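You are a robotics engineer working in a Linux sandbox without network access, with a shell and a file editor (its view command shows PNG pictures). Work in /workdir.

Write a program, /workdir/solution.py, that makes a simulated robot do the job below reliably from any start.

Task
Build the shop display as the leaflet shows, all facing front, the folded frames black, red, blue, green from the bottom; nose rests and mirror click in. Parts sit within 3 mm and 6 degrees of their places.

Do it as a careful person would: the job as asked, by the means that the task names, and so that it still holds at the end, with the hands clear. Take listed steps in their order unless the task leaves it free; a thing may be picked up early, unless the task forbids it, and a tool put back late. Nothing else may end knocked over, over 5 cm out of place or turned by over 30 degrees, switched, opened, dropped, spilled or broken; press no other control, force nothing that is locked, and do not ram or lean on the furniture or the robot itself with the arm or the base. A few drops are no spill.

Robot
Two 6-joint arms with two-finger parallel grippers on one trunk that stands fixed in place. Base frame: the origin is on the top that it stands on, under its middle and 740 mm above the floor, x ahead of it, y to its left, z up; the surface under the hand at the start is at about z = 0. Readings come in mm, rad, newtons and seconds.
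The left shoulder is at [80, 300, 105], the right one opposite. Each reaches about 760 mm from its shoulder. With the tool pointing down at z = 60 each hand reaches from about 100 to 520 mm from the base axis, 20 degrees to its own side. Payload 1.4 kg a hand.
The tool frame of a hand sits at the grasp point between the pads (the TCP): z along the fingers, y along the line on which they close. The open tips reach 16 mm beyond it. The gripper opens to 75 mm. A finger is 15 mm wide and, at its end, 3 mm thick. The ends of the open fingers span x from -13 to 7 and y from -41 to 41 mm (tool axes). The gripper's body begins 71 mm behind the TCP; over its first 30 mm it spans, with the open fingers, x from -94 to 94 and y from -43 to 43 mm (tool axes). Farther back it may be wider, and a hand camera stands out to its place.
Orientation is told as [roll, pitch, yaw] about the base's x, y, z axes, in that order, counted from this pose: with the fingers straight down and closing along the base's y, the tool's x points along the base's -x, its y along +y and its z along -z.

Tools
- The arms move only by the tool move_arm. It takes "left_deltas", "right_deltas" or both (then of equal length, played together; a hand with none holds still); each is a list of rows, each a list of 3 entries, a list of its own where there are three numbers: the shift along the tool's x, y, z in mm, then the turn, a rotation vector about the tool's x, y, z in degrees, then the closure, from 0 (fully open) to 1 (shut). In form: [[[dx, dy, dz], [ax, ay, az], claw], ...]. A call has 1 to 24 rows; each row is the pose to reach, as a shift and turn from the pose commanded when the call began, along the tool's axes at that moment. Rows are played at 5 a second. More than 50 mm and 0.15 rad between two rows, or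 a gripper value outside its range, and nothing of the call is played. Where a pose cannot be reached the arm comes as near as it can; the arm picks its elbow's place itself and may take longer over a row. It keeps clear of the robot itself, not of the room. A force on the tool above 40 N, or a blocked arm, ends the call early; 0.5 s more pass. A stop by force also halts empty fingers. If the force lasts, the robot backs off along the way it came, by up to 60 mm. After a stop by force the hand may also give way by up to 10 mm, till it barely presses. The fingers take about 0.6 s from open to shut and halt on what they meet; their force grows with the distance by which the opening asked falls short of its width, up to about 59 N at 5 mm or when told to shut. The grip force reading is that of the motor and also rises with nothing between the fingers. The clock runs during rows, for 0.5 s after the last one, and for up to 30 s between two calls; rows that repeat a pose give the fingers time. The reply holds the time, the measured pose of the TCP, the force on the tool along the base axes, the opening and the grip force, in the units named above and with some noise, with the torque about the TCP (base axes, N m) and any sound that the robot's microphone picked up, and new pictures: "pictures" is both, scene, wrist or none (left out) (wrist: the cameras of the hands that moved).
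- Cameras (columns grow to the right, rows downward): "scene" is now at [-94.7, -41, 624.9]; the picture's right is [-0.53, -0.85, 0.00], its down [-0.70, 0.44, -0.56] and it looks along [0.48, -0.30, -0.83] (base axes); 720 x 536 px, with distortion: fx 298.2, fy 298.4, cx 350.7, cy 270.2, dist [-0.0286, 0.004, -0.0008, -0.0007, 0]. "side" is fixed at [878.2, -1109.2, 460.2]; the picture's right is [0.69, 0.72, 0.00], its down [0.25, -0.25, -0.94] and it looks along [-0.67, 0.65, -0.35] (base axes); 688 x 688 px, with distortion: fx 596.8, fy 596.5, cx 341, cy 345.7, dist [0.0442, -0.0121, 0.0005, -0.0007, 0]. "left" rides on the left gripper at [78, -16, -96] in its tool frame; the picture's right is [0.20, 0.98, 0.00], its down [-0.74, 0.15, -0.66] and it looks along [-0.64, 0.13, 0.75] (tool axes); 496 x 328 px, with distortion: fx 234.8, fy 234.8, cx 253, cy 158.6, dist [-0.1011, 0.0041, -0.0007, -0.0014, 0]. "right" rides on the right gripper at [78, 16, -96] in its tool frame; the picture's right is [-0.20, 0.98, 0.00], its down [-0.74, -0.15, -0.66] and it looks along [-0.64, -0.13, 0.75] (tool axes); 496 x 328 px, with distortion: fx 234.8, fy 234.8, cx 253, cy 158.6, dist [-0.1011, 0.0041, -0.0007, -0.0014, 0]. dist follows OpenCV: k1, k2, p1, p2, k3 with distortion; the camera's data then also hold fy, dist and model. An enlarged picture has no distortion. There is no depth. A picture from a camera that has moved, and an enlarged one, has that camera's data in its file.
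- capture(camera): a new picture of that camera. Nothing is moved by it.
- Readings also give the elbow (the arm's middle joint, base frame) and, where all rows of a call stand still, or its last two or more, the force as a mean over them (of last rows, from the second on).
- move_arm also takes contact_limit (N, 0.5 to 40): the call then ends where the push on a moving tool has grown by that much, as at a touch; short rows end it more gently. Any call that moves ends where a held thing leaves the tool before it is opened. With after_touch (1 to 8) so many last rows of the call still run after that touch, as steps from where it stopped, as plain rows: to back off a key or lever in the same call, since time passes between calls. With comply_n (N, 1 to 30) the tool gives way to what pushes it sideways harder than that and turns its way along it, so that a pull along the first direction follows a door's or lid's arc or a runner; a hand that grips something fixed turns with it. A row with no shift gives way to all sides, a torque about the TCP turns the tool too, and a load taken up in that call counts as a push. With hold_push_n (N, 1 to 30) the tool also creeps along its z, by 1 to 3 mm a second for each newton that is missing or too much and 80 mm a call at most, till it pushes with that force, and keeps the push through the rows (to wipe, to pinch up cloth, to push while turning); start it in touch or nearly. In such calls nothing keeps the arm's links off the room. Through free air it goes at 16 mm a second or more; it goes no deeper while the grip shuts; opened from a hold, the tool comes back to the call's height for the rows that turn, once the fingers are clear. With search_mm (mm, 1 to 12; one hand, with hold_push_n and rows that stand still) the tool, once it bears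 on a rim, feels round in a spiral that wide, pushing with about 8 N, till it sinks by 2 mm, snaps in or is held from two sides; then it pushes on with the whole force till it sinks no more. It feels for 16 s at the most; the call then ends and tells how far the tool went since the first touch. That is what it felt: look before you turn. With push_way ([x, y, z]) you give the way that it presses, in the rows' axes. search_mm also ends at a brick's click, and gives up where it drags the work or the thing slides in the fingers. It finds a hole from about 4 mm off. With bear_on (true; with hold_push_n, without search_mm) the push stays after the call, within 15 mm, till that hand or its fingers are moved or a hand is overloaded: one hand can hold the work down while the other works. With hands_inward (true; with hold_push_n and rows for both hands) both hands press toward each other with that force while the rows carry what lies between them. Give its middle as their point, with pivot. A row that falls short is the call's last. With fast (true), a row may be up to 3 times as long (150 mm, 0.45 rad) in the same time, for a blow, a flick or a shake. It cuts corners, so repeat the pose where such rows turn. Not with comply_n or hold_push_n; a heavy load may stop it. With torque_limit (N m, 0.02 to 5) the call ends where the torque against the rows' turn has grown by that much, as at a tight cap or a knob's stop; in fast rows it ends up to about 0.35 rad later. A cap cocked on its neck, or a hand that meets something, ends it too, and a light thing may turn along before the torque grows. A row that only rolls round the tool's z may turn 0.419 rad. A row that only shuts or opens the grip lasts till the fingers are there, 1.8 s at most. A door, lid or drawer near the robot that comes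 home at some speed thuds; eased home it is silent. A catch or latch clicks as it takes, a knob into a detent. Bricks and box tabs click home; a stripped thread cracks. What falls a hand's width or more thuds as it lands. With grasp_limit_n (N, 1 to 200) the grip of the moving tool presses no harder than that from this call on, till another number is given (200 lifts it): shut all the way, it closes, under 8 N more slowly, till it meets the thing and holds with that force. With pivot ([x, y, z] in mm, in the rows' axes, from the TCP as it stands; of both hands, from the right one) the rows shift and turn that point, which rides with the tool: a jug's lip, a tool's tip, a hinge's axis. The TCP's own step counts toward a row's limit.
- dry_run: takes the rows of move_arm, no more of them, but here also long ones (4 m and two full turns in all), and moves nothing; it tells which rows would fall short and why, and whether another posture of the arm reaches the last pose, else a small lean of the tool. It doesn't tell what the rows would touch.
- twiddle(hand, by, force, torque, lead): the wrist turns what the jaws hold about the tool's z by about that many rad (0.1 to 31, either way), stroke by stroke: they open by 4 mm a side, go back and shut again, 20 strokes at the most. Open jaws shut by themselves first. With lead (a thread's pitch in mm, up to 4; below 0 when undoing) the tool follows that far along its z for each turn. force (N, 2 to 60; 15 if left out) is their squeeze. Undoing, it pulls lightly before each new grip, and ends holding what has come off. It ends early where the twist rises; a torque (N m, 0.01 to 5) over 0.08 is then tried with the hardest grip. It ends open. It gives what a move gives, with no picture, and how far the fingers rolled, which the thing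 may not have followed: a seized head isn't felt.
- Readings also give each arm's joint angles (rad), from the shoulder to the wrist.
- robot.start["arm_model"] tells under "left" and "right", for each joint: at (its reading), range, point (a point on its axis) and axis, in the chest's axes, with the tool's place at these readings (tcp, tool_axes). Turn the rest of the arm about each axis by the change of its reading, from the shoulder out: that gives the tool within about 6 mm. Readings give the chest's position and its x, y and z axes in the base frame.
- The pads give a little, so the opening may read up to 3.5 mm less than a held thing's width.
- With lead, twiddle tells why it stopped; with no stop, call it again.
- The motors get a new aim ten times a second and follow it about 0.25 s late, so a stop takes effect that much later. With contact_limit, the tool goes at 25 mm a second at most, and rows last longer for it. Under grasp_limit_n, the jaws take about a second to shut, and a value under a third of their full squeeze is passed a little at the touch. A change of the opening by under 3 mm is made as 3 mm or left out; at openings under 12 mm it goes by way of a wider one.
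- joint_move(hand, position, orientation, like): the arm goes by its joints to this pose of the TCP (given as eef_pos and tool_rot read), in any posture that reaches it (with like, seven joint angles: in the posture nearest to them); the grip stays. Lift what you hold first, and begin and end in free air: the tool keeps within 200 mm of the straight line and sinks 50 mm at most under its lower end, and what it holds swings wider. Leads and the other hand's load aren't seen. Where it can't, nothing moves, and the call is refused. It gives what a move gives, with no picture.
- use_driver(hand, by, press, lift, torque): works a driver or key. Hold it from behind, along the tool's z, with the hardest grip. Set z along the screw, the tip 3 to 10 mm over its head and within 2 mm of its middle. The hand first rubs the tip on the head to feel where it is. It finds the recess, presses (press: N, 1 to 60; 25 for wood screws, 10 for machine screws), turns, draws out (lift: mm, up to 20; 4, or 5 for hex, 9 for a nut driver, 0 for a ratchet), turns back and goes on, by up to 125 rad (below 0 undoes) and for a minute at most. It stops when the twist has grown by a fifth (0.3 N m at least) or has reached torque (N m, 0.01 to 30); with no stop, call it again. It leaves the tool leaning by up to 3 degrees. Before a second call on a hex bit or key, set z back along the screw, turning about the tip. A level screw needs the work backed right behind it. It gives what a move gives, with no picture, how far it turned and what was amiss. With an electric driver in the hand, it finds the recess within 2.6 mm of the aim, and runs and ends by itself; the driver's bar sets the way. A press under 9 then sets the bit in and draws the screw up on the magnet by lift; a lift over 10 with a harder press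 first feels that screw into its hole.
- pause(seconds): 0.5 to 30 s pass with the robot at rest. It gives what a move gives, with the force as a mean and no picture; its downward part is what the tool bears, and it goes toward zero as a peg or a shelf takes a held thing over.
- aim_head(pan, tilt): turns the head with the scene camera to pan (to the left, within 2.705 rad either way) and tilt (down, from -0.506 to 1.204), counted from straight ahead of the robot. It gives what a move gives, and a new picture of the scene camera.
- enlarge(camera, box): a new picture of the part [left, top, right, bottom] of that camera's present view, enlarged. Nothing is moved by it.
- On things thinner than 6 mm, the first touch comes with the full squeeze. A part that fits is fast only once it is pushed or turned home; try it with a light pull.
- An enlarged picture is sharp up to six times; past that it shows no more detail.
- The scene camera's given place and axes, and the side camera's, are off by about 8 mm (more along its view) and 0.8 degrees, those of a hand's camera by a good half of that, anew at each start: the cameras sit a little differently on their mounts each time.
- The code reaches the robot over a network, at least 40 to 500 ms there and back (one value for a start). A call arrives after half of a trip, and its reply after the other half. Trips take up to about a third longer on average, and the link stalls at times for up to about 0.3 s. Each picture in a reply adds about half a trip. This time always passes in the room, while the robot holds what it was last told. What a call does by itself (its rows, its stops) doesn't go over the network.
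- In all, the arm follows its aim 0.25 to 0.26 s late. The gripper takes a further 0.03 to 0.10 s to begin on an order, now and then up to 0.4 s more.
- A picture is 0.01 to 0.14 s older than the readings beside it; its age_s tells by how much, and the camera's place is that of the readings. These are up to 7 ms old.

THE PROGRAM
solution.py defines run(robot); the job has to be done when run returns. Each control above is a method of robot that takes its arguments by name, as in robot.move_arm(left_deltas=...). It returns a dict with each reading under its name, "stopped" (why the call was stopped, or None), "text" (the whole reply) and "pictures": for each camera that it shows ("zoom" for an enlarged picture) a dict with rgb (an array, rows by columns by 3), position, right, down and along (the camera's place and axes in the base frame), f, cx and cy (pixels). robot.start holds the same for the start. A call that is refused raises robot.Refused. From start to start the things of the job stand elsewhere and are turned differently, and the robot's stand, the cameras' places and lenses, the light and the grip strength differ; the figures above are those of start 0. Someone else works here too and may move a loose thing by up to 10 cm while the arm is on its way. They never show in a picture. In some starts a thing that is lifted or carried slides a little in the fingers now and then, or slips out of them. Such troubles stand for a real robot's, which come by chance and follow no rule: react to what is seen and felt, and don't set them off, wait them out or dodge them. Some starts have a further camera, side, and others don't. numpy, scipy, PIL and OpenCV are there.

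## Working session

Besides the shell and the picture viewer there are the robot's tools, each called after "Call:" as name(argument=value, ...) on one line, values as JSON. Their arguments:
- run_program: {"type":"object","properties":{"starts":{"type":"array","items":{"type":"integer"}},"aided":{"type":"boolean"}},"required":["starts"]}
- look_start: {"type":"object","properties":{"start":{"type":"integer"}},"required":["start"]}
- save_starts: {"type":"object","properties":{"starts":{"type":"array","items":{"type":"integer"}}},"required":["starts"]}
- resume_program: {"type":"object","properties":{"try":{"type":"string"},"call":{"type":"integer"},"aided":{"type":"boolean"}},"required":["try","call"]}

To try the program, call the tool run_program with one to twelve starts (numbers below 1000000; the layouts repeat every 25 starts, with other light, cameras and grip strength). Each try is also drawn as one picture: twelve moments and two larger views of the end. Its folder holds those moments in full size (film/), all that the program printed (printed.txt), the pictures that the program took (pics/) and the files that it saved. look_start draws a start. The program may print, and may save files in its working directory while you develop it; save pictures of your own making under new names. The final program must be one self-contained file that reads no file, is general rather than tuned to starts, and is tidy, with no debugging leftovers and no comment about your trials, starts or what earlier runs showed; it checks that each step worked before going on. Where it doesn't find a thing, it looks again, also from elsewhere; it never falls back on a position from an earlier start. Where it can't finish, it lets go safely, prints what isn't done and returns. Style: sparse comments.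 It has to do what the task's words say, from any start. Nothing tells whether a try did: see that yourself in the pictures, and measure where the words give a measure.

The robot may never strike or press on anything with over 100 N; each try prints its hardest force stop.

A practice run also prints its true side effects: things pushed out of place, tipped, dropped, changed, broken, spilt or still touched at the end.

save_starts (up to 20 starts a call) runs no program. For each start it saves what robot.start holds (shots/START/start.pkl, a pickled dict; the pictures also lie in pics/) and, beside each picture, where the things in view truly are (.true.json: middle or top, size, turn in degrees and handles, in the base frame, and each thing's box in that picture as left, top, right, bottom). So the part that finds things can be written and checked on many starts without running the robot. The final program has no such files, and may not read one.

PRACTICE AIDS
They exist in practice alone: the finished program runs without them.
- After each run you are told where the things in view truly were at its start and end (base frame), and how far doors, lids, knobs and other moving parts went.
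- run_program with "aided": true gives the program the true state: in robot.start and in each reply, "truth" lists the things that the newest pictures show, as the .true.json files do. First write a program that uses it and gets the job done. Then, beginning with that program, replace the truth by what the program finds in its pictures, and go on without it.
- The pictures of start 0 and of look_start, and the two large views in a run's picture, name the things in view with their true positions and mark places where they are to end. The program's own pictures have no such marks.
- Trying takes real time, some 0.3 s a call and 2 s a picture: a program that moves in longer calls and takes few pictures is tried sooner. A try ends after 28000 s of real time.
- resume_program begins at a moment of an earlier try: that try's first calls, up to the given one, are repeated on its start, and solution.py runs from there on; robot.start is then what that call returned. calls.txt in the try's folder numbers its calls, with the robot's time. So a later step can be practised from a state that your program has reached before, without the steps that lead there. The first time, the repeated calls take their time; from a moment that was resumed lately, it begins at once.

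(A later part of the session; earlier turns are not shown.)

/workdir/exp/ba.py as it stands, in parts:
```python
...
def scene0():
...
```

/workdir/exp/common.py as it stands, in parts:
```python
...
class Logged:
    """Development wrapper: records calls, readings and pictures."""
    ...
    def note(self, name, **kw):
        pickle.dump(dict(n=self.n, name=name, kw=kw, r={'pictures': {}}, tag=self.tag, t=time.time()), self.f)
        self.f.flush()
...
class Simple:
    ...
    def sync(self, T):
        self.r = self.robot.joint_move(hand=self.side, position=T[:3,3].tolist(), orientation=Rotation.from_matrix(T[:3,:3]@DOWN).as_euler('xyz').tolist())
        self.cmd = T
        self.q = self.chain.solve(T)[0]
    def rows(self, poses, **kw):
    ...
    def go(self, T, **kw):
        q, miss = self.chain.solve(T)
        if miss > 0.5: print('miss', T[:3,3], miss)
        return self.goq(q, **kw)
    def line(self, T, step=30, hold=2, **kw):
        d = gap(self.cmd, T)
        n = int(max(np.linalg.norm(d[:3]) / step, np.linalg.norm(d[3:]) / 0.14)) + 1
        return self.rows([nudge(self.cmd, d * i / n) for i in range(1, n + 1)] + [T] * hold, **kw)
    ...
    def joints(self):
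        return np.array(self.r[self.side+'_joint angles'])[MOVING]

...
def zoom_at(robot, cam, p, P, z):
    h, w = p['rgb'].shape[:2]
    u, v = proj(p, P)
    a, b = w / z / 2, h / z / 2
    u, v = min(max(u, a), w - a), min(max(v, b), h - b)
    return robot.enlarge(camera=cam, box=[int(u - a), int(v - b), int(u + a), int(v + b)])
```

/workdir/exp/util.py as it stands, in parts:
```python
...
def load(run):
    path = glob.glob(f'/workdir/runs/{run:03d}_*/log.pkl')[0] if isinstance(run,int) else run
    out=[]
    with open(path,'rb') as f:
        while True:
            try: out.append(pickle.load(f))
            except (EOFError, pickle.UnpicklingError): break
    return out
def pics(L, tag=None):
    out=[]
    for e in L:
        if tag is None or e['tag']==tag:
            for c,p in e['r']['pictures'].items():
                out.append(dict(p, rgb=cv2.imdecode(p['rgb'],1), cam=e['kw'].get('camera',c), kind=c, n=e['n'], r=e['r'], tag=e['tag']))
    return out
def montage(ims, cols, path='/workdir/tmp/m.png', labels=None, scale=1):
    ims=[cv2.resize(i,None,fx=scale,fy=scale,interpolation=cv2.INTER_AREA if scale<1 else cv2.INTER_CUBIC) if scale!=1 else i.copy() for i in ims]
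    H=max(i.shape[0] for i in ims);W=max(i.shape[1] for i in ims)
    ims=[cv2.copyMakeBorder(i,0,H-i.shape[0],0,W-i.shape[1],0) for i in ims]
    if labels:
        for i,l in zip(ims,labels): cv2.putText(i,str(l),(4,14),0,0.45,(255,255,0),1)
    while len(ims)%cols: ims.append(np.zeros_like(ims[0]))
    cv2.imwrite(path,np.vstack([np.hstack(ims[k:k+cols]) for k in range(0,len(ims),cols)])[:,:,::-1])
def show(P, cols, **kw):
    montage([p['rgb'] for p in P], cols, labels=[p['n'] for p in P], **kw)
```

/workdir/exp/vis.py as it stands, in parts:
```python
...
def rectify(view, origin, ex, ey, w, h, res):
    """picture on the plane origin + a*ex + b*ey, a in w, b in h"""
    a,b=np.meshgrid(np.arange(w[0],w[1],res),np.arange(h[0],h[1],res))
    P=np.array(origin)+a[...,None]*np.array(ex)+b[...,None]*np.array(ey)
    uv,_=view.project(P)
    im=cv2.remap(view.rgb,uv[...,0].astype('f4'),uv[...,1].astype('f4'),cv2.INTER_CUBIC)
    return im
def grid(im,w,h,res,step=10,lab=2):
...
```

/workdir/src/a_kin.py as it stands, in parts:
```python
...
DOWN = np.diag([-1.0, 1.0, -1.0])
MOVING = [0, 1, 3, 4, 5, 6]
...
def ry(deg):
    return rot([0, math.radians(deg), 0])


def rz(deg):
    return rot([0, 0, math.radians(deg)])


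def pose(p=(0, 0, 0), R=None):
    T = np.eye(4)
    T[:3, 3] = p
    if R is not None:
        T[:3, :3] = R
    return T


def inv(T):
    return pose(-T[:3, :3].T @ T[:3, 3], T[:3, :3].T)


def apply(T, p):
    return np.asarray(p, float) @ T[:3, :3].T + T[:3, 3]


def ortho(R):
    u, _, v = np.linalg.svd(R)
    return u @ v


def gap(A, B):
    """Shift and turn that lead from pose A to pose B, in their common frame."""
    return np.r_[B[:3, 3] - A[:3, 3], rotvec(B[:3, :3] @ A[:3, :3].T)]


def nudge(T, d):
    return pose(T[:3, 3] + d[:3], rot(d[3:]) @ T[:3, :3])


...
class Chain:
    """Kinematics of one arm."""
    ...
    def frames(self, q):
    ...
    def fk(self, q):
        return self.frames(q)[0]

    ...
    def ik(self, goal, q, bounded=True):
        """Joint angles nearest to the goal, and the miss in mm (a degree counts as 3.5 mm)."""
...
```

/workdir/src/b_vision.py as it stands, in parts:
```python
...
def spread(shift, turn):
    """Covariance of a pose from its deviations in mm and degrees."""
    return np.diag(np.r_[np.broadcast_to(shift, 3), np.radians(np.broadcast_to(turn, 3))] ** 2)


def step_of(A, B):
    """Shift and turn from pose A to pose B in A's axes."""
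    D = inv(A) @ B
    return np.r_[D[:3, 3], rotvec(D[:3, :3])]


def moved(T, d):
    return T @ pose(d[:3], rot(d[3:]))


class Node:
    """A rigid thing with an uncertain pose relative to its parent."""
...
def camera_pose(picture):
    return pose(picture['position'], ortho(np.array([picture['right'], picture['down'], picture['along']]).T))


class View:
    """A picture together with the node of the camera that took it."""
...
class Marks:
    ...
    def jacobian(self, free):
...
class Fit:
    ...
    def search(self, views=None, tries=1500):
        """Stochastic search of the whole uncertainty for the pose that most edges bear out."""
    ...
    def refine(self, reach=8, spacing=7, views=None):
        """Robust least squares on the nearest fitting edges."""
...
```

```bash
cd /workdir/exp; cat > k2.py <<'E'
from ba import *
from scipy.optimize import least_squares
L=load(4); st=L[0]['r']; ch=Chain(st['arm_model']['right'],np.array(st['chest position']))
D=pickle.load(open('k1.pkl','rb'))
X=np.mean([d[2] for d in D],0); X[:3,:3]=ortho(X[:3,:3])
print(X[:3,3], np.std([step_of(X,d[2]) for d in D],0)*[1,1,1,1e3,1e3,1e3])
def grav(q):
    T,p,a=ch.frames(q)
    ms=[(1.2,(p[1]+p[2])/2,1),(1.0,(p[2]+p[3])/2,2),(0.4,p[4],3),(0.4,p[5],4),(0.7,apply(T,[-44,0,-90]),5)]
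    return np.array([sum(np.cross(c-p[j],[0,0,-9.81*m])@a[j] for m,c,k in ms if k>=j) for j in range(6)])/1000
def res(x,mode):
    R=[]
    for q,T,_,cov in D:
        dq=x[:6]+(x[12:18]*grav(q) if mode>0 else 0)
        if mode>1: dq=dq+x[18:24]*(q-q0)
        R.append(step_of(T,moved(ch.fk(q+dq)@X,x[6:12])))
    return np.array(R)
q0=np.mean([d[0] for d in D],0)
for mode in (0,1,2):
    s=least_squares(lambda x:np.r_[(res(x,mode)*[1,1,1,300,300,300]).ravel(),x[:6]/0.05*.3,x[6:9]/4*.3,x[9:12]/.01*.3,x[12:]/0.02*.3],np.zeros(24))
    R=res(s.x,mode)*[1,1,1,57,57,57]
    print(mode,s.x[:6]*1e3,s.x[6:12]*[1,1,1,57,57,57],s.x[12:]*1e3,'rms',R.std(0))
    if mode==1:
        for d in D:
            qt=ch.ik(d[1]@inv(moved(X,s.x[6:12])),d[0],False)[0]
            print(((qt-d[0]-s.x[:6]-s.x[12:18]*grav(d[0]))*1e3).round(1), grav(d[0]))
E
python3 k2.py
```

```text
[ 78.93  16.2  -95.61] [0.47 0.24 0.27 0.86 0.68 0.64]
0 [-10.5    0.21  -6.01   6.24 -33.87 -43.94] [ 2.18 -3.57 -0.67  0.07 -0.08 -0.34] [0. 0. 0. 0. 0. 0. 0. 0. 0. 0. 0. 0.] rms [0.61 0.71 0.75 0.24 0.26 0.21]
1 [-10.31  -6.99 -32.05   5.16 -33.37 -43.76] [ 2.19 -3.4  -0.53  0.11 -0.05 -0.32] [ 0.    0.98  5.31  9.48 12.83  0.37  0.    0.    0.    0.    0.    0.  ] rms [0.61 0.62 0.62 0.22 0.25 0.18]
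[ 2.3 -4.5  2.  -3.1 -2.   0.6] [ 0.    8.43  5.04  0.18  0.   -0.  ]
[-0.6  2.2 -5.4  5.2 -4.4 -3.7] [0.   8.33 5.01 0.12 0.   0.  ]
[-1.3 -3.3  1.5 -1.   0.6  5.2] [ 0.    8.31  5.01  0.12  0.   -0.  ]
[ 0.8 -2.6 -0.1 -0.   2.7  3.5] [ 0.    8.31  5.01  0.12  0.   -0.  ]
[-0.1  4.1 -9.1  6.7 -4.3 -2.3] [0.   8.3  5.01 0.12 0.   0.  ]
[ 1.   2.  -0.5  1.4 -2.3 -0.1] [0.   4.4  5.04 0.13 0.   0.  ]
[-0.3  1.   1.9 -2.3 -2.2 -0.6] [ 0.    3.18  5.06  0.17  0.   -0.  ]
[-5.6 -1.1 -0.9  0.1 -2.8 -3.5] [0.   5.43 5.05 0.14 0.   0.  ]
[-4.9 -2.9  0.7 -1.8 -2.6 -2.3] [ 0.    6.66  5.06  0.17  0.   -0.  ]
[ 0.9  2.  -0.3  2.  -2.  -0.5] [0.   4.4  5.08 0.13 0.   0.  ]
[ 0.5  2.3 -0.  -2.3 -2.1 -0.6] [0.   4.34 5.06 0.14 0.   0.  ]
[-2.3 -3.3  1.6 -1.5  0.3  3.2] [ 0.    5.2   5.07  0.16  0.   -0.  ]
[-1.4 -4.7  3.4 -3.2 -3.  -6.5] [ 0.    5.3   5.08  0.16  0.   -0.  ]
[-2.9  2.1 -2.7  0.1 -6.9 -6.6] [ 0.    4.78  5.08  0.17  0.   -0.  ]
[ 0.1  3.1 -4.7  0.6  0.3  2.3] [ 0.    4.54  5.08  0.17  0.   -0.  ]
[ 0.9  0.   2.1 -1.4 -1.6 -4.2] [ 0.    4.19  5.34  0.53  0.01 -0.  ]
[-0.4  3.7 -4.7  1.8 -2.3 -2.7] [ 0.    5.47  4.98  0.08  0.26 -0.  ]
[-2.9 -3.   3.2 -4.8 -2.1 -1.4] [ 0.    5.48  4.97  0.08 -0.27  0.  ]
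[ 0.6  1.2 -1.7  0.8 -0.2 -0.7] [ 0.    4.39  5.03  0.13 -0.01  0.  ]
[-1.5 -1.   0.9 -2.5 -2.8  0.2] [ 0.    5.32  4.59 -0.29 -0.01  0.  ]
[-5.8  0.4  1.2  0.  -2.8 -2.8] [ 0.    7.28  4.3  -0.46 -0.01  0.  ]
[ 1.1  1.9 -0.6  1.8 -0.8 -0.7] [ 0.    4.09  5.06  0.13 -0.    0.  ]
[ 4.8  4.9  1.6 -0.  11.7  4.9] [0.   6.9  5.07 0.15 0.   0.  ]
[ 4.2  3.  -0.8  4.6 10.5  4.7] [0.   8.55 5.08 0.13 0.   0.  ]
[ 2.6  4.3 -7.5  2.9 11.3  4.3] [ 0.   10.37  5.13  0.18  0.   -0.  ]
[3.  2.7 0.3 2.  8.7 1.6] [ 0.    7.94  4.91  0.12  0.   -0.  ]
2 [-10.43  -6.   -40.25   8.61 -33.75 -43.9 ] [ 2.13 -4.09 -0.02  0.12 -0.08 -0.34] [ -0.     1.     6.     8.95   3.15   0.39   0.35   0.47   1.53 -12.54  -6.9   -1.95] rms [0.62 0.62 0.68 0.2  0.24 0.17]
```

```bash
cd /workdir/exp; cat > k3.py <<'E'
from ba import *
from scipy.optimize import least_squares
L=load(4); st=L[0]['r']; ch=Chain(st['arm_model']['right'],np.array(st['chest position']))
D=pickle.load(open('k1.pkl','rb'))
P=[p for p in pics(L) if p['kind']=='right' and 0<p['n']<45]
X=np.mean([d[2] for d in D],0); X[:3,:3]=ortho(X[:3,:3])
def grav(q):
    T,p,a=ch.frames(q)
    ms=[(1.2,(p[1]+p[2])/2,1),(1.0,(p[2]+p[3])/2,2),(0.4,p[4],3),(0.4,p[5],4),(0.7,apply(T,[-44,0,-90]),5)]
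    return np.array([sum(np.cross(c-p[j],[0,0,-9.81*m])@a[j] for m,c,k in ms if k>=j) for j in range(6)])/1000
Qs={'joints':[d[0] for d in D],'cam':[ch.ik(camera_pose(p)@inv(X),d[0],False)[0] for p,d in zip(P,D)],'eef':[ch.ik(camera_pose(p)@inv(d[2]),d[0],False)[0] for p,d in zip(P,D)]}
print('cam-joints',np.std(np.array(Qs['cam'])-Qs['joints'],0)*1e3,'eef-joints',np.std(np.array(Qs['eef'])-Qs['joints'],0)*1e3)
print(np.array([step_of(ch.fk(d[0])@X,camera_pose(p))*[1,1,1,1e3,1e3,1e3] for p,d in zip(P,D)])[::3])
for name,Q in Qs.items():
  GG=[grav(q) for q in Q]
  def res(x,mode):
    R=[]
    for q,g,(_,T,_,cov) in zip(Q,GG,D):
        dq=x[:6]+(x[18:24]*g if mode>0 else 0)
        b=ch.point[0]
        R.append(step_of(T,moved(pose(b)@moved(np.eye(4),x[12:18])@pose(-b)@ch.fk(q+dq)@X,x[6:12])))
    return np.array(R)
  for mode in (0,1):
    s=least_squares(lambda x:np.r_[(res(x,mode)*[1,1,1,300,300,300]).ravel(),x[:6]/0.05*.3,x[6:9]/4*.3,x[9:12]/.01*.3,x[12:15]/5*.3,x[15:18]/.02*.3,x[18:]/0.02*.3],np.zeros(24))
    R=res(s.x,mode)*[1,1,1,57,57,57]
    print(name,mode,s.x[:6]*1e3,s.x[6:12]*[1,1,1,57,57,57],s.x[12:18]*[1,1,1,57,57,57],s.x[18:]*1e3,'\n     rms',R.std(0))
E
python3 k3.py
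```

```text
cam-joints [1.48 1.01 0.9  1.06 0.68 1.29] eef-joints [0.6  0.81 1.24 0.99 0.71 0.71]
[[ 0.01 -0.15  0.1   1.15  1.33 -0.62]
 [ 0.67  0.25 -0.35 -0.56  1.12 -1.18]
 [-0.09 -0.04  0.08  0.96 -1.2   0.07]
 [-0.1   0.22 -0.44  1.43 -0.25 -0.34]
 [-0.68  0.4   0.14 -0.32 -0.19 -0.51]
 [-0.21 -0.2  -0.22  1.72  1.12  0.02]
 [-0.14  0.06 -0.51 -2.23  0.97 -0.25]
 [ 0.25 -0.05 -0.1   0.61  0.34 -0.88]
 [-0.2   0.09  0.34 -1.06 -0.14  0.5 ]]
joints 0 [ -9.02  15.75 -12.03  13.48 -39.68 -43.92] [ 2.28 -3.13 -0.67  0.15 -0.11 -0.37] [ 1.14 -1.31 -2.65 -0.28 -1.08 -0.08] [0. 0. 0. 0. 0. 0.] 
     rms [0.55 0.36 0.47 0.17 0.14 0.17]
joints 1 [ -8.66  12.87 -13.17   9.73 -38.08 -43.52] [ 2.25 -4.4   0.72  0.15 -0.1  -0.36] [ 1.68 -1.08 -0.21 -0.19 -1.16 -0.08] [ 0.    0.44  1.03 12.49 28.05  0.29] 
     rms [0.53 0.36 0.35 0.13 0.12 0.13]
cam 0 [ -8.92  15.37 -10.42  11.93 -39.58 -43.46] [ 2.23 -4.17 -0.56  0.17 -0.06 -0.33] [ 2.01 -1.6  -1.66 -0.34 -1.08 -0.08] [0. 0. 0. 0. 0. 0.] 
     rms [0.53 0.38 0.45 0.15 0.13 0.17]
cam 1 [ -8.6   12.85 -11.23   8.43 -38.17 -43.12] [ 2.2  -5.33  0.72  0.17 -0.05 -0.32] [ 2.5  -1.39  0.6  -0.26 -1.15 -0.08] [ 0.    0.39  0.9  11.64 25.39  0.24] 
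     rms [0.52 0.39 0.34 0.12 0.12 0.13]
eef 0 [ -8.61  15.2  -11.22  12.87 -39.53 -43.1 ] [ 2.3  -3.28 -0.4   0.15 -0.08 -0.35] [ 1.09 -1.53 -2.3  -0.3  -1.06 -0.08] [0. 0. 0. 0. 0. 0.] 
     rms [0.57 0.32 0.45 0.17 0.15 0.18]
eef 1 [ -8.2   11.95 -13.12   9.06 -37.82 -42.65] [ 2.27 -4.54  1.    0.15 -0.07 -0.34] [ 1.65 -1.29  0.15 -0.2  -1.14 -0.07] [-0.    0.48  1.22 12.29 28.21  0.24] 
     rms [0.56 0.3  0.34 0.12 0.13 0.14]
```

```bash
cd /workdir; cat > exp/e3.py <<'E'
def run(robot):
    robot = Logged(robot)
    R = Simple(robot, 'right')
    R.sync(pose([320, -320, 110], DOWN))
    R.line(R.cmd)
    c = R.chain
    rng = np.random.default_rng(1)
    band = np.array([8, 20, 17, 14, 11, 11]) * 1e-3
    q0 = R.q.copy()
    def play(qs, kind, **info):
        before = R.joints()
        R.rows([c.fk(q) for q in qs])
        robot.note('trial', kind=kind, before=before, after=R.joints(), qs=np.array(qs), **info)
    sg = np.array([1, 1, -1, 1, 1, 1])
    for amp, n, per in ((2.5, 10, 1), (2.0, 6, 1), (3.0, 14, 1), (2.0, 6, 2)):
        for k in range(12):
            goal = q0 + rng.uniform(-1, 1, 6) * 0.015
            A = np.linspace(amp, 0.9, n)
            qs = [goal + sg * band * a * (-1) ** i for i, a in enumerate(A) for _ in range(per)] + [goal]
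            try:
                play(qs, 'dither', goal=goal, amp=amp, n=n, per=per)
            except robot.Refused as e:
                print(e)
    for n in (1, 2, 4):
        for k in range(30):
            q = R.joints()
            s = np.where(rng.random(6) < 0.5 + (q0 - q) / 0.06, 1, -1) * band * rng.uniform(0.8, 2.0 if n > 1 else 2.6, 6)
            try:
                play([q + s] * n + [q], 'pulse', s=s, n=n)
            except robot.Refused as e:
                print(e)
E
cat src/a_kin.py exp/common.py exp/e3.py > solution.py
```

```text
(no output)
```

Call:
run_program(starts=[0], aided=true)

```text
start 0: the program ran to its end; ended at 276 s after 140 calls; force stops 0; side effects: none; picture: runs/005_start0/film.png
truly, at the start (base frame, mm): display plinth middle [316.0, -324.0, 10.0], turned 90.0 degrees; stepped side panel middle [283.0, -558.0, 91.0], turned 90.0 degrees; stepped side panel middle [283.0, -502.0, 91.0], turned 90.0 degrees; display shelf middle [400.0, -73.0, 6.0], turned 90.0 degrees; new square frame middle [275.0, -717.0, 21.0], turned 95.0 degrees; display shelf middle [336.0, -60.0, 6.0], turned 90.0 degrees; new oval frame middle [434.0, -629.0, 20.0], turned 92.0 degrees; display shelf middle [274.0, -72.0, 6.0], turned 89.0 degrees; new round frame middle [227.0, -694.0, 23.0], turned 79.0 degrees; display shelf middle [193.0, -58.0, 6.0], turned 88.0 degrees; new square frame middle [362.0, -717.0, 21.0], turned 94.0 degrees; header board middle [115.0, -65.0, 38.0], turned 90.0 degrees; name plate middle [115.0, -685.0, 21.0], turned 90.0 degrees; nose rest middle [205.0, 95.0, 20.0], turned 90.0 degrees; nose rest middle [270.0, 95.0, 20.0], turned 90.0 degrees; nose rest middle [335.0,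 95.0, 20.0], turned 90.0 degrees
truly, at the end (base frame, mm): display plinth middle [316.0, -324.0, 10.0], turned 90.0 degrees; stepped side panel middle [283.0, -558.0, 91.0], turned 90.0 degrees; stepped side panel middle [283.0, -502.0, 91.0], turned 90.0 degrees; display shelf middle [400.0, -73.0, 6.0], turned 90.0 degrees; new square frame middle [275.0, -717.0, 21.0], turned 95.0 degrees; display shelf middle [336.0, -60.0, 6.0], turned 90.0 degrees; new oval frame middle [434.0, -629.0, 20.0], turned 92.0 degrees; display shelf middle [274.0, -72.0, 6.0], turned 89.0 degrees; new round frame middle [227.0, -694.0, 23.0], turned 79.0 degrees; display shelf middle [193.0, -58.0, 6.0], turned 88.0 degrees; new square frame middle [362.0, -717.0, 21.0], turned 94.0 degrees; header board middle [115.0, -65.0, 38.0], turned 90.0 degrees; name plate middle [115.0, -685.0, 21.0], turned 90.0 degrees; nose rest middle [205.0, 95.0, 20.0], turned 90.0 degrees; nose rest middle [270.0, 95.0, 20.0], turned 90.0 degrees; nose rest middle [335.0, 95.0, 20.0], turned 90.0 degrees
```

```bash
cd /workdir/exp; python3 -c "import matplotlib; print(matplotlib.__version__)"; cat >> util.py <<'E'
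def scatter(series, xr, yr, w=330, h=260, title=''):
    im=np.full((h,w,3),255,np.uint8)
    X=lambda x:int((x-xr[0])/(xr[1]-xr[0])*(w-1)); Y=lambda y:int((yr[1]-y)/(yr[1]-yr[0])*(h-1))
    def ticks(r):
        s=10**np.floor(np.log10((r[1]-r[0])/3)); s=s*(5 if (r[1]-r[0])/s>20 else 2 if (r[1]-r[0])/s>10 else 1)
        return np.arange(np.ceil(r[0]/s)*s,r[1],s)
    for t in ticks(xr): cv2.line(im,(X(t),0),(X(t),h),(220,220,220) if t else (120,120,120),1); cv2.putText(im,'%g'%t,(X(t),h-3),0,0.3,(0,0,0))
    for t in ticks(yr): cv2.line(im,(0,Y(t)),(w,Y(t)),(220,220,220) if t else (120,120,120),1); cv2.putText(im,'%g'%t,(0,Y(t)),0,0.3,(0,0,0))
    for (x,y),c in zip(series,[(255,0,0),(0,160,0),(0,0,255),(200,0,200),(0,170,170),(0,0,0)]):
        for a,b in zip(x,y): cv2.circle(im,(X(a),Y(b)),2,c,-1)
    cv2.putText(im,title,(30,12),0,0.4,(0,0,0))
    return im
E
cat > f1.py <<'E'
from util import *
L=load(5); st=L[0]['r']; ch=Chain(st['arm_model']['right'],np.array(st['chest position']))
T=[e['kw'] for e in L if e['name']=='trial']
for key in sorted({(t['amp'],t['n'],t['per']) for t in T if t['kind']=='dither'}):
    tt=[t for t in T if t['kind']=='dither' and (t['amp'],t['n'],t['per'])==key]
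    E=np.array([t['after']-t['goal'] for t in tt])*1e3
    X=np.array([gap(ch.fk(t['goal']),ch.fk(t['after']))[:3] for t in tt])
    print(key,len(tt),'mean',E.mean(0),'sd',E.std(0),'tcp',X.mean(0),X.std(0))
ims=[]
for j in range(6):
    ims.append(scatter([([t['s'][j]*1e3 for t in T if t['kind']=='pulse' and t['n']==n],[(t['after']-t['before'])[j]*1e3 for t in T if t['kind']=='pulse' and t['n']==n]) for n in (1,2,4)],(-55,55),(-25,25),500,340,'J%d'%(j+1)))
montage(ims,3)
E
python3 f1.py
```

```text
(2.0, 6, 1) 12 mean [ 1.07  4.17  3.55 -0.7   2.    2.57] sd [3.08 6.66 5.52 4.32 3.63 4.32] tcp [-0.71  0.1  -1.8 ] [1.82 1.   2.18]
(2.0, 6, 2) 12 mean [ 1.51  0.32  7.86 -3.75  0.88  3.11] sd [1.27 2.02 2.44 1.66 1.11 1.13] tcp [-1.08  0.46 -1.87] [0.35 0.37 0.46]
(2.5, 10, 1) 12 mean [ 1.38  5.88  0.82 -0.8   1.69  2.65] sd [2.02 2.98 2.08 3.04 3.04 2.61] tcp [ 0.02  0.19 -1.62] [1.08 0.81 0.65]
(3.0, 14, 1) 12 mean [ 1.39  5.06  3.3  -2.03  2.31  2.99] sd [1.39 1.69 1.87 2.9  1.69 1.73] tcp [-0.34  0.13 -1.99] [0.48 0.56 0.4 ]Traceback (most recent call last):
  File "<string>", line 1, in <module>
    import matplotlib; print(matplotlib.__version__)
    ^^^^^^^^^^^^^^^^^
ModuleNotFoundError: No module named 'matplotlib'
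```

View /workdir/tmp/m.png

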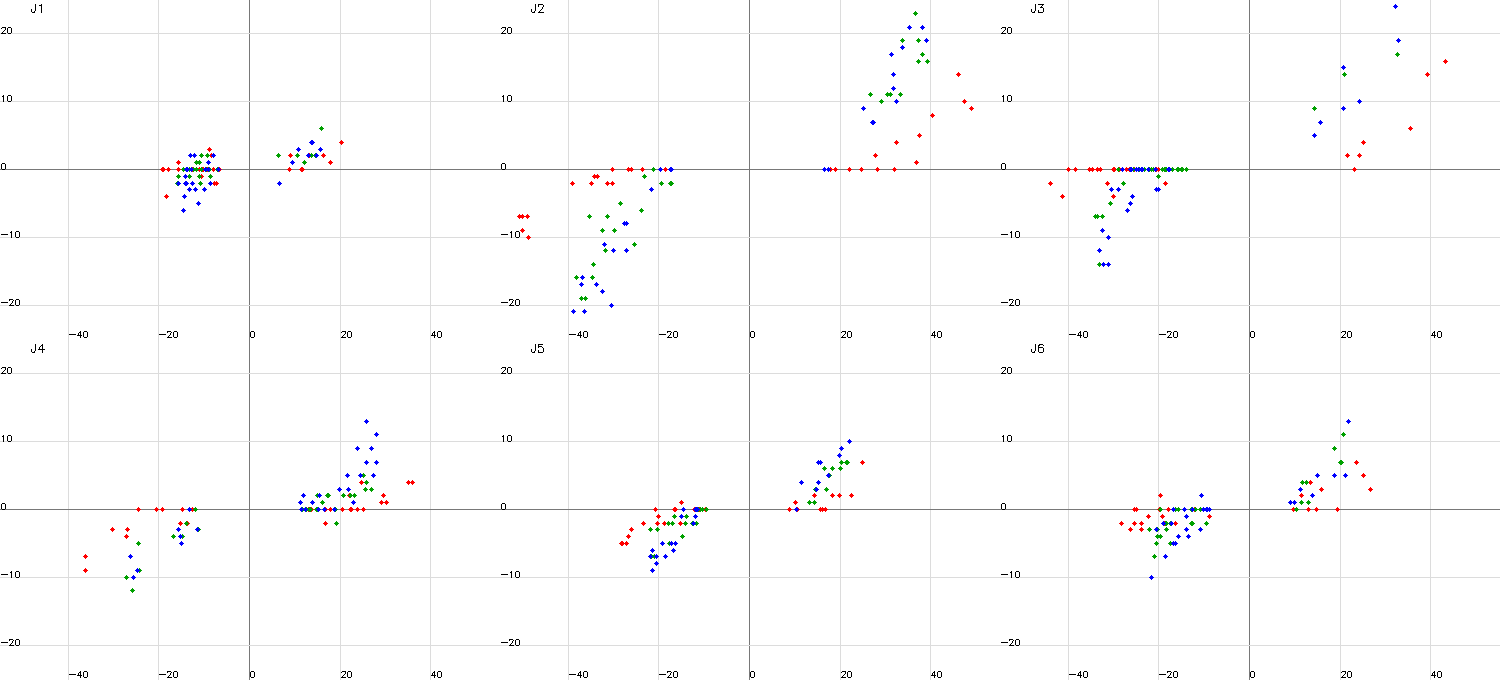

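```bash
cd /workdir/exp; cat > h1.py <<'E'
from ba import *
L=load(4)
P={p['n']:p for p in pics(L)}
D=pickle.load(open('k1.pkl','rb'))
X=np.mean([d[2] for d in D],0); X[:3,:3]=ortho(X[:3,:3]); X=moved(X,np.r_[2.25,-4.5,0.8,np.radians([.15,-.08,-.35])])
print(X)
S=scene0(); B=list(S.values())
c=Node('side',None,camera_pose(P[72]),cov=spread(8,.8)); v=[View(P[n],c) for n in (72,74,75,76,73)]
f=Fit(v,B,B,[c]); f.search(); f.refine(); f.refine(4)
T={n:D[i][1]@inv(X) for i,n in enumerate((4,6,8,10,12))}
w,h,res=(-125,105),(-215,30),0.3
ims=[]
def rect(n,o,ex,w,h=h):
    t=T[n]; return grid(np.clip(rectify(View(P[n],c),apply(t,o),t[:3,:3]@ex,t[:3,2],w,h,res)*2.2,0,255).astype('u1'),w,h,res)
ims.append(rect(10,[0,0,0],[1,0,0],w)); ims.append(rect(8,[0,-37.5,0],[1,0,0],(-110,30)));ims.append(rect(6,[0,0,0],[0,1,0],(-90,90)))
cv2.imwrite('/workdir/tmp/m.png',np.hstack(ims)[:,:,::-1])
E
python3 h1.py
```

```text
[[ -0.2   -0.74  -0.64  81.29]
 [  0.98  -0.15  -0.13  18.98]
 [  0.    -0.65   0.76 -92.05]
 [  0.     0.     0.     1.  ]]
```

View /workdir/tmp/m.png

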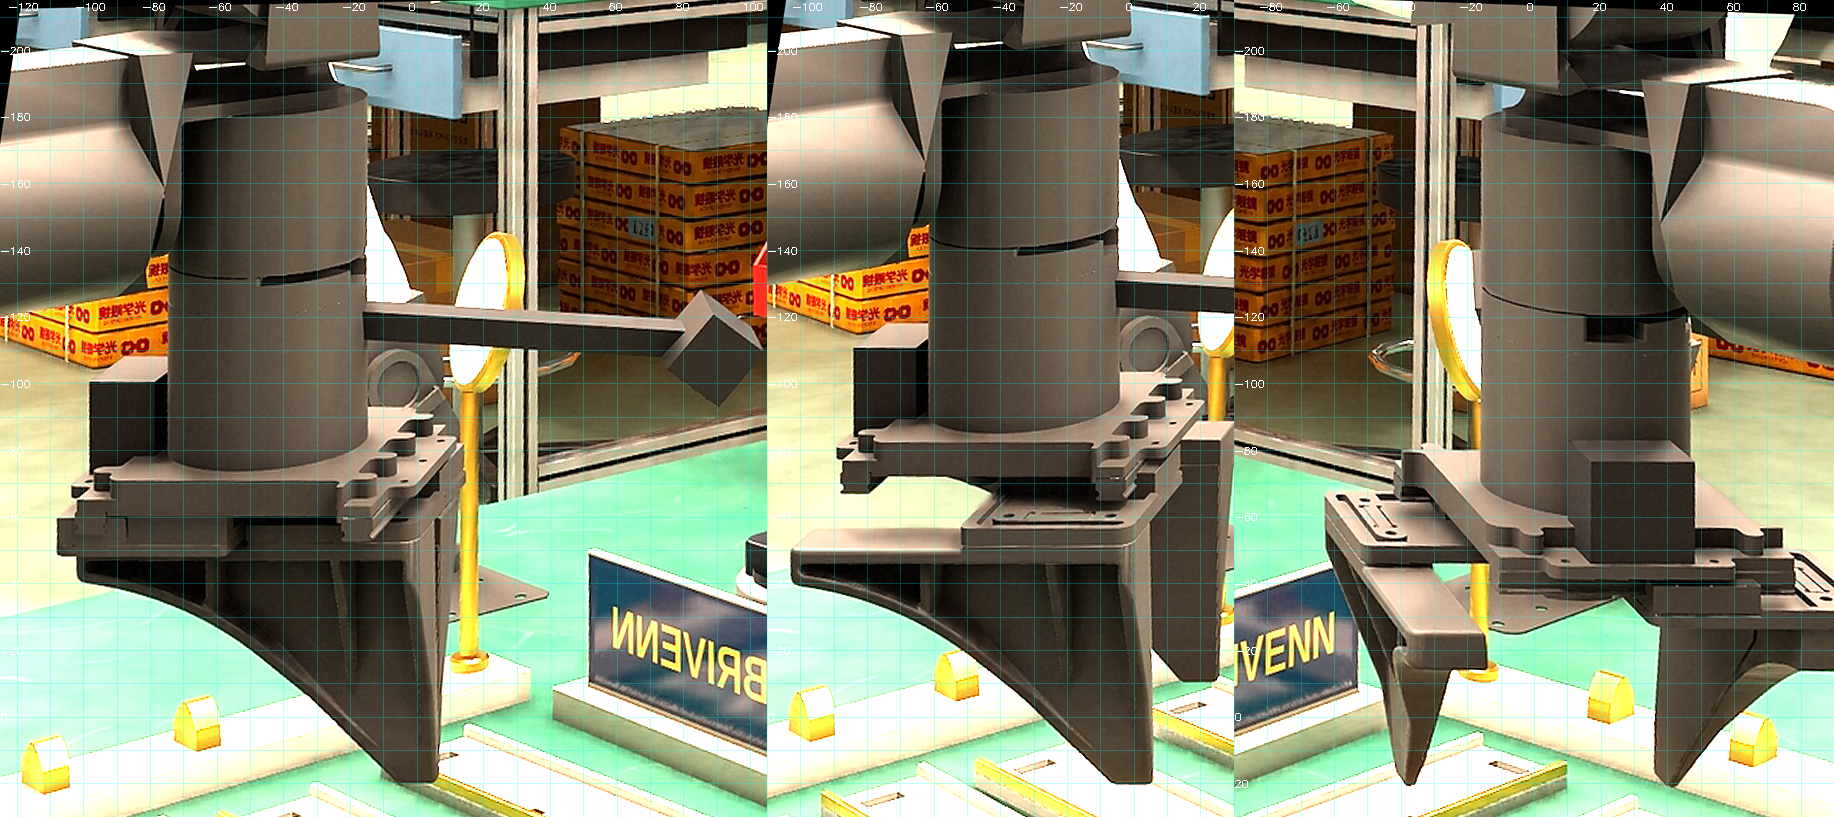

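```bash
cd /workdir; cat > exp/e4.py <<'E'
def run(robot):
    robot = Logged(robot)
    R, L = Simple(robot, 'right'), Simple(robot, 'left')
    side = robot.start['pictures']['side']
    R.sync(pose([300, -300, 150], DOWN))
    L.sync(pose([300, 300, 120], DOWN))
    robot.tag = 'side'
    for P, z in (([434,-629,20], 6), ([362,-717,21], 6), ([275,-717,21], 6), ([227,-694,23], 6), ([115,-685,20], 6), ([283,-530,40], 2.5)):
        zoom_at(robot, 'side', side, P, z)
    robot.tag = 'fingers'
    for A, T in ((R, pose([230,-324,70], ry(15)@DOWN)), (L, pose([230,300,70], ry(15)@DOWN))):
        for claw in (0, 0.5, 0.85, 1):
            A.claw = claw
            r = A.go(T, hold=5, pictures='wrist')
            robot.enlarge(camera=A.side, box=[150, 100, 350, 232])
            if claw in (0.85, 1):
                robot.enlarge(camera=A.side, box=[200, 115, 300, 181])
            if claw == 0:
                robot.enlarge(camera=A.side, box=[135, 110, 235, 176])
                robot.enlarge(camera=A.side, box=[275, 110, 375, 176])
    robot.tag = 'press'
    for A, T in ((L, pose([330,300,25], DOWN)), (L, pose([330,380,25], rz(90)@ry(-25)@DOWN))):
        A.go(pose([330,300,80], DOWN)); A.go(nudge(T, np.array([0,0,30,0,0,0])))
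        A.line(T)
        for dz in (10, 15, 20, 30, 40, 50, 30, 0):
            A.line(nudge(T, np.array([0,0,-dz,0,0,0])), step=5, hold=4)
            robot.note('press', cmd=A.cmd, side=A.side, reply={k: v for k, v in A.r.items() if k not in ('pictures', 'truth')})
    L.claw = 0
    L.go(pose([300,300,120], DOWN))
    robot.tag = 'mirror'
    for T in (pose([190,220,170], rz(-100)@ry(-30)@DOWN), pose([260,200,110], rz(-115)@ry(-15)@DOWN)):
        r = L.go(T, pictures='wrist'); p = r['pictures']['left']
        for P, z in (([140,95,173], 3), ([140,95,30], 3)):
            zoom_at(robot, 'left', p, P, z)
    L.go(pose([300,300,120], DOWN))
    robot.tag = 'frames'
    R.claw = 0
    R.go(pose([330,-330,160], DOWN))
    R.go(pose([330,-330,260], ry(-35)@DOWN))
    R.go(pose([330,-650,260], rz(-50)@ry(-35)@DOWN))
    for p0, yaw, tilt, pts in (([440,-640,100], -50, 15, [[434,-629,20],[362,-717,20]]), ([360,-720,90], -90, 12, [[362,-717,20]]), ([270,-730,100], -90, 0, [[275,-717,20],[227,-694,20]]),
                         ([220,-720,100], -90, 0, [[227,-694,20],[275,-717,20]]), ([260,-700,100], -150, 0, [[227,-694,20],[115,-685,20]]), ([330,-710,100], -150, 0, [[275,-717,20]]), ([340,-715,100], -10, 10, [[362,-717,20]])):
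        r = R.go(pose(p0, rz(yaw)@ry(-tilt)@DOWN), hold=4, pictures='wrist'); p = r['pictures']['right']
        for P in pts:
            zoom_at(robot, 'right', p, P, 2.2)
E
cat src/a_kin.py exp/common.py exp/e4.py > solution.py
```

```text
(no output)
```

Call:
run_program(starts=[0], aided=true)

```text
start 0: the program ran to its end; ended at 122 s after 83 calls; force stops 0; side effects: none; picture: runs/006_start0/film.png
truly, at the start (base frame, mm): display plinth middle [316.0, -324.0, 10.0], turned 90.0 degrees; stepped side panel middle [283.0, -558.0, 91.0], turned 90.0 degrees; stepped side panel middle [283.0, -502.0, 91.0], turned 90.0 degrees; display shelf middle [400.0, -73.0, 6.0], turned 90.0 degrees; new square frame middle [275.0, -717.0, 21.0], turned 95.0 degrees; display shelf middle [336.0, -60.0, 6.0], turned 90.0 degrees; new oval frame middle [434.0, -629.0, 20.0], turned 92.0 degrees; display shelf middle [274.0, -72.0, 6.0], turned 89.0 degrees; new round frame middle [227.0, -694.0, 23.0], turned 79.0 degrees; display shelf middle [193.0, -58.0, 6.0], turned 88.0 degrees; new square frame middle [362.0, -717.0, 21.0], turned 94.0 degrees; header board middle [115.0, -65.0, 38.0], turned 90.0 degrees; name plate middle [115.0, -685.0, 21.0], turned 90.0 degrees; nose rest middle [205.0, 95.0, 20.0], turned 90.0 degrees; nose rest middle [270.0, 95.0, 20.0], turned 90.0 degrees; nose rest middle [335.0, 95.0, 20.0], turned 90.0 degrees
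truly, at the end (base frame, mm): display plinth middle [316.0, -324.0, 10.0], turned 90.0 degrees; stepped side panel middle [283.0, -558.0, 91.0], turned 90.0 degrees; stepped side panel middle [283.0, -510.0, 91.0], turned 90.0 degrees; display shelf middle [400.0, -73.0, 6.0], turned 90.0 degrees; new square frame middle [275.0, -717.0, 21.0], turned 95.0 degrees; display shelf middle [336.0, -60.0, 6.0], turned 90.0 degrees; new oval frame middle [434.0, -629.0, 20.0], turned 92.0 degrees; display shelf middle [274.0, -72.0, 6.0], turned 89.0 degrees; new round frame middle [227.0, -694.0, 23.0], turned 79.0 degrees; display shelf middle [193.0, -58.0, 6.0], turned 88.0 degrees; new square frame middle [362.0, -717.0, 21.0], turned 94.0 degrees; header board middle [115.0, -65.0, 38.0], turned 90.0 degrees; name plate middle [115.0, -685.0, 21.0], turned 90.0 degrees; nose rest middle [205.0, 95.0, 20.0], turned 90.0 degrees; nose rest middle [270.0, 95.0, 20.0], turned 90.0 degrees; nose rest middle [335.0, 95.0, 20.0], turned 90.0 degrees
miss [190. 220. 170.] 5.395260611394376
miss [ 440. -640.  100.] 17.528210148373386
miss [ 360. -720.   90.] 29.219313023882275
miss [ 270. -730.  100.] 28.269615438057997
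miss [ 220. -720.  100.] 15.120726233328071
miss [ 330. -710.  100.] 13.937723348273025
miss [ 340. -715.  100.] 15.74764373135317
```

```bash
cd /workdir/exp; cat > s1.py <<'E'
from util import *
L=load(6); st=L[0]['r']; ch=Chain(st['arm_model']['left'],np.array(st['chest position']))
show(pics(L,'side')[:4],2)
show(pics(L,'frames'),5,path='/workdir/tmp/m2.png',scale=0.8)
for e in L:
    if e['name']=='press':
        r=e['kw']['reply']; q=np.array(r['left_joint angles'])[MOVING]
        qc=ch.ik(e['kw']['cmd'],q)[0]; T,J=ch.jacobian(q)
        F=np.r_[r.get('left_mean force',r['left_wrist_force']),np.array(r['left_wrist_torque'])*1000]
        tau=-J.T@F/1000
        print(r['left_eef_pos'],F[:3],'dq',((qc-q)*1e3).round(0),'tau',tau,'kp',(tau/(qc-q)).round(0))
E
python3 s1.py
```

```text
[333.2, 298.8, 21.2] [ 0.   -0.41  1.42] dq [ -0.  12.  13. -10.   5.  -3.] tau [-0.12  0.31  0.22 -0.11  0.1  -0.01] kp [2604.   25.   16.   11.   21.    3.]
[333.7, 298.8, 16.7] [ 0.14 -0.24  1.17] dq [ -0.  12.  16. -13.   5.  -3.] tau [-0.08  0.3   0.26 -0.02  0.06 -0.  ] kp [1612.   24.   16.    2.   13.    0.]
[333.5, 298.6, 15.9] [ 0.95 -0.46  7.22] dq [ -0.  21.  26. -28.   5.  -3.] tau [-0.06  1.88  1.66 -0.1   0.09 -0.09] kp [1179.   89.   65.    3.   19.   31.]
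[333.4, 298.5, 15.7] [ 1.55 -0.28 14.92] dq [ -2.  39.  45. -66.   5.  -2.] tau [-0.05  3.89  3.34 -0.25  0.08 -0.04] kp [27. 99. 75.  4. 16. 18.]
[333.5, 298.8, 15.5] [ 0.41 -0.17 22.54] dq [  -0.   57.   64. -105.    5.   -2.] tau [-0.03  5.67  4.33 -0.89  0.05 -0.03] kp [558.  99.  68.   8.  10.  16.]
[331.7, 298.7, 14.5] [-0.41  0.15 28.54] dq [  -2.   81.   73. -140.    5.   -2.] tau [ 0.02  7.1   5.18 -1.31  0.01  0.02] kp [-10.  88.  71.   9.   2. -10.]
[333.7, 298.8, 15.7] [-0.31 -0.24 16.23] dq [ -0.  42.  41. -62.   5.  -2.] tau [-0.09  4.09  2.99 -0.71  0.07  0.01] kp [1834.   97.   74.   11.   15.   -3.]
[326.0, 298.4, 20.5] [-1.41  0.31 -1.14] dq [ -2.  -8. -15.   6.   5.  -3.] tau [ 0.09 -0.37 -0.66 -0.25 -0.04  0.  ] kp [-44.  45.  43. -42.  -9.  -1.]
[333.4, 376.7, 20.8] [ 0.18 -0.59  1.28] dq [ -3.   9.  16. -15.  17.   8.] tau [-0.19  0.29  0.28 -0.02  0.1   0.03] kp [59. 32. 18.  1.  6.  4.]
[333.3, 376.9, 16.5] [ 0.08 -0.24  1.32] dq [ -3.  13.  16. -15.  17.   8.] tau [-0.07  0.29  0.27 -0.03  0.07  0.01] kp [22. 22. 17.  2.  4.  2.]
[333.6, 377.2, 11.9] [-0.05 -0.49  2.35] dq [ -3.  12.  17. -18.  16.   8.] tau [-0.16  0.57  0.48 -0.03  0.07  0.04] kp [48. 46. 29.  2.  5.  4.]
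[335.4, 380.7, 3.8] [-0.01  0.18  2.94] dq [ -1.  17.  20. -13.  -0.   8.] tau [ 0.03  0.73  0.66  0.01 -0.07  0.03] kp [-23.  44.  33.  -1. 157.   4.]
[337.1, 384.5, -4.0] [-0.18  0.56  4.49] dq [  1.  20.  24. -11. -18.   8.] tau [ 0.14  1.1   0.94 -0.03 -0.17  0.06] kp [209.  55.  38.   2.   9.   8.]
[339.3, 388.0, -11.5] [-0.26  0.98  5.48] dq [  4.  23.  30. -12. -32.  10.] tau [ 0.27  1.45  1.23  0.07 -0.28  0.03] kp [73. 64. 41. -6.  9.  3.]
[335.2, 386.4, -9.7] [ 1.3  1.9 -1.6] dq [  4. -16.  -8.  47. -26.   3.] tau [ 0.4  -0.25  0.23  0.36 -0.21 -0.04] kp [109.  15. -30.   8.   8. -13.]
[324.3, 381.4, 17.1] [-0.09 -0.46 -1.54] dq [  4. -18. -17.   8.  -9.   1.] tau [-0.09 -0.35 -0.36  0.01  0.08 -0.04] kp [-26.  19.  22.   1.  -9. -32.]
```

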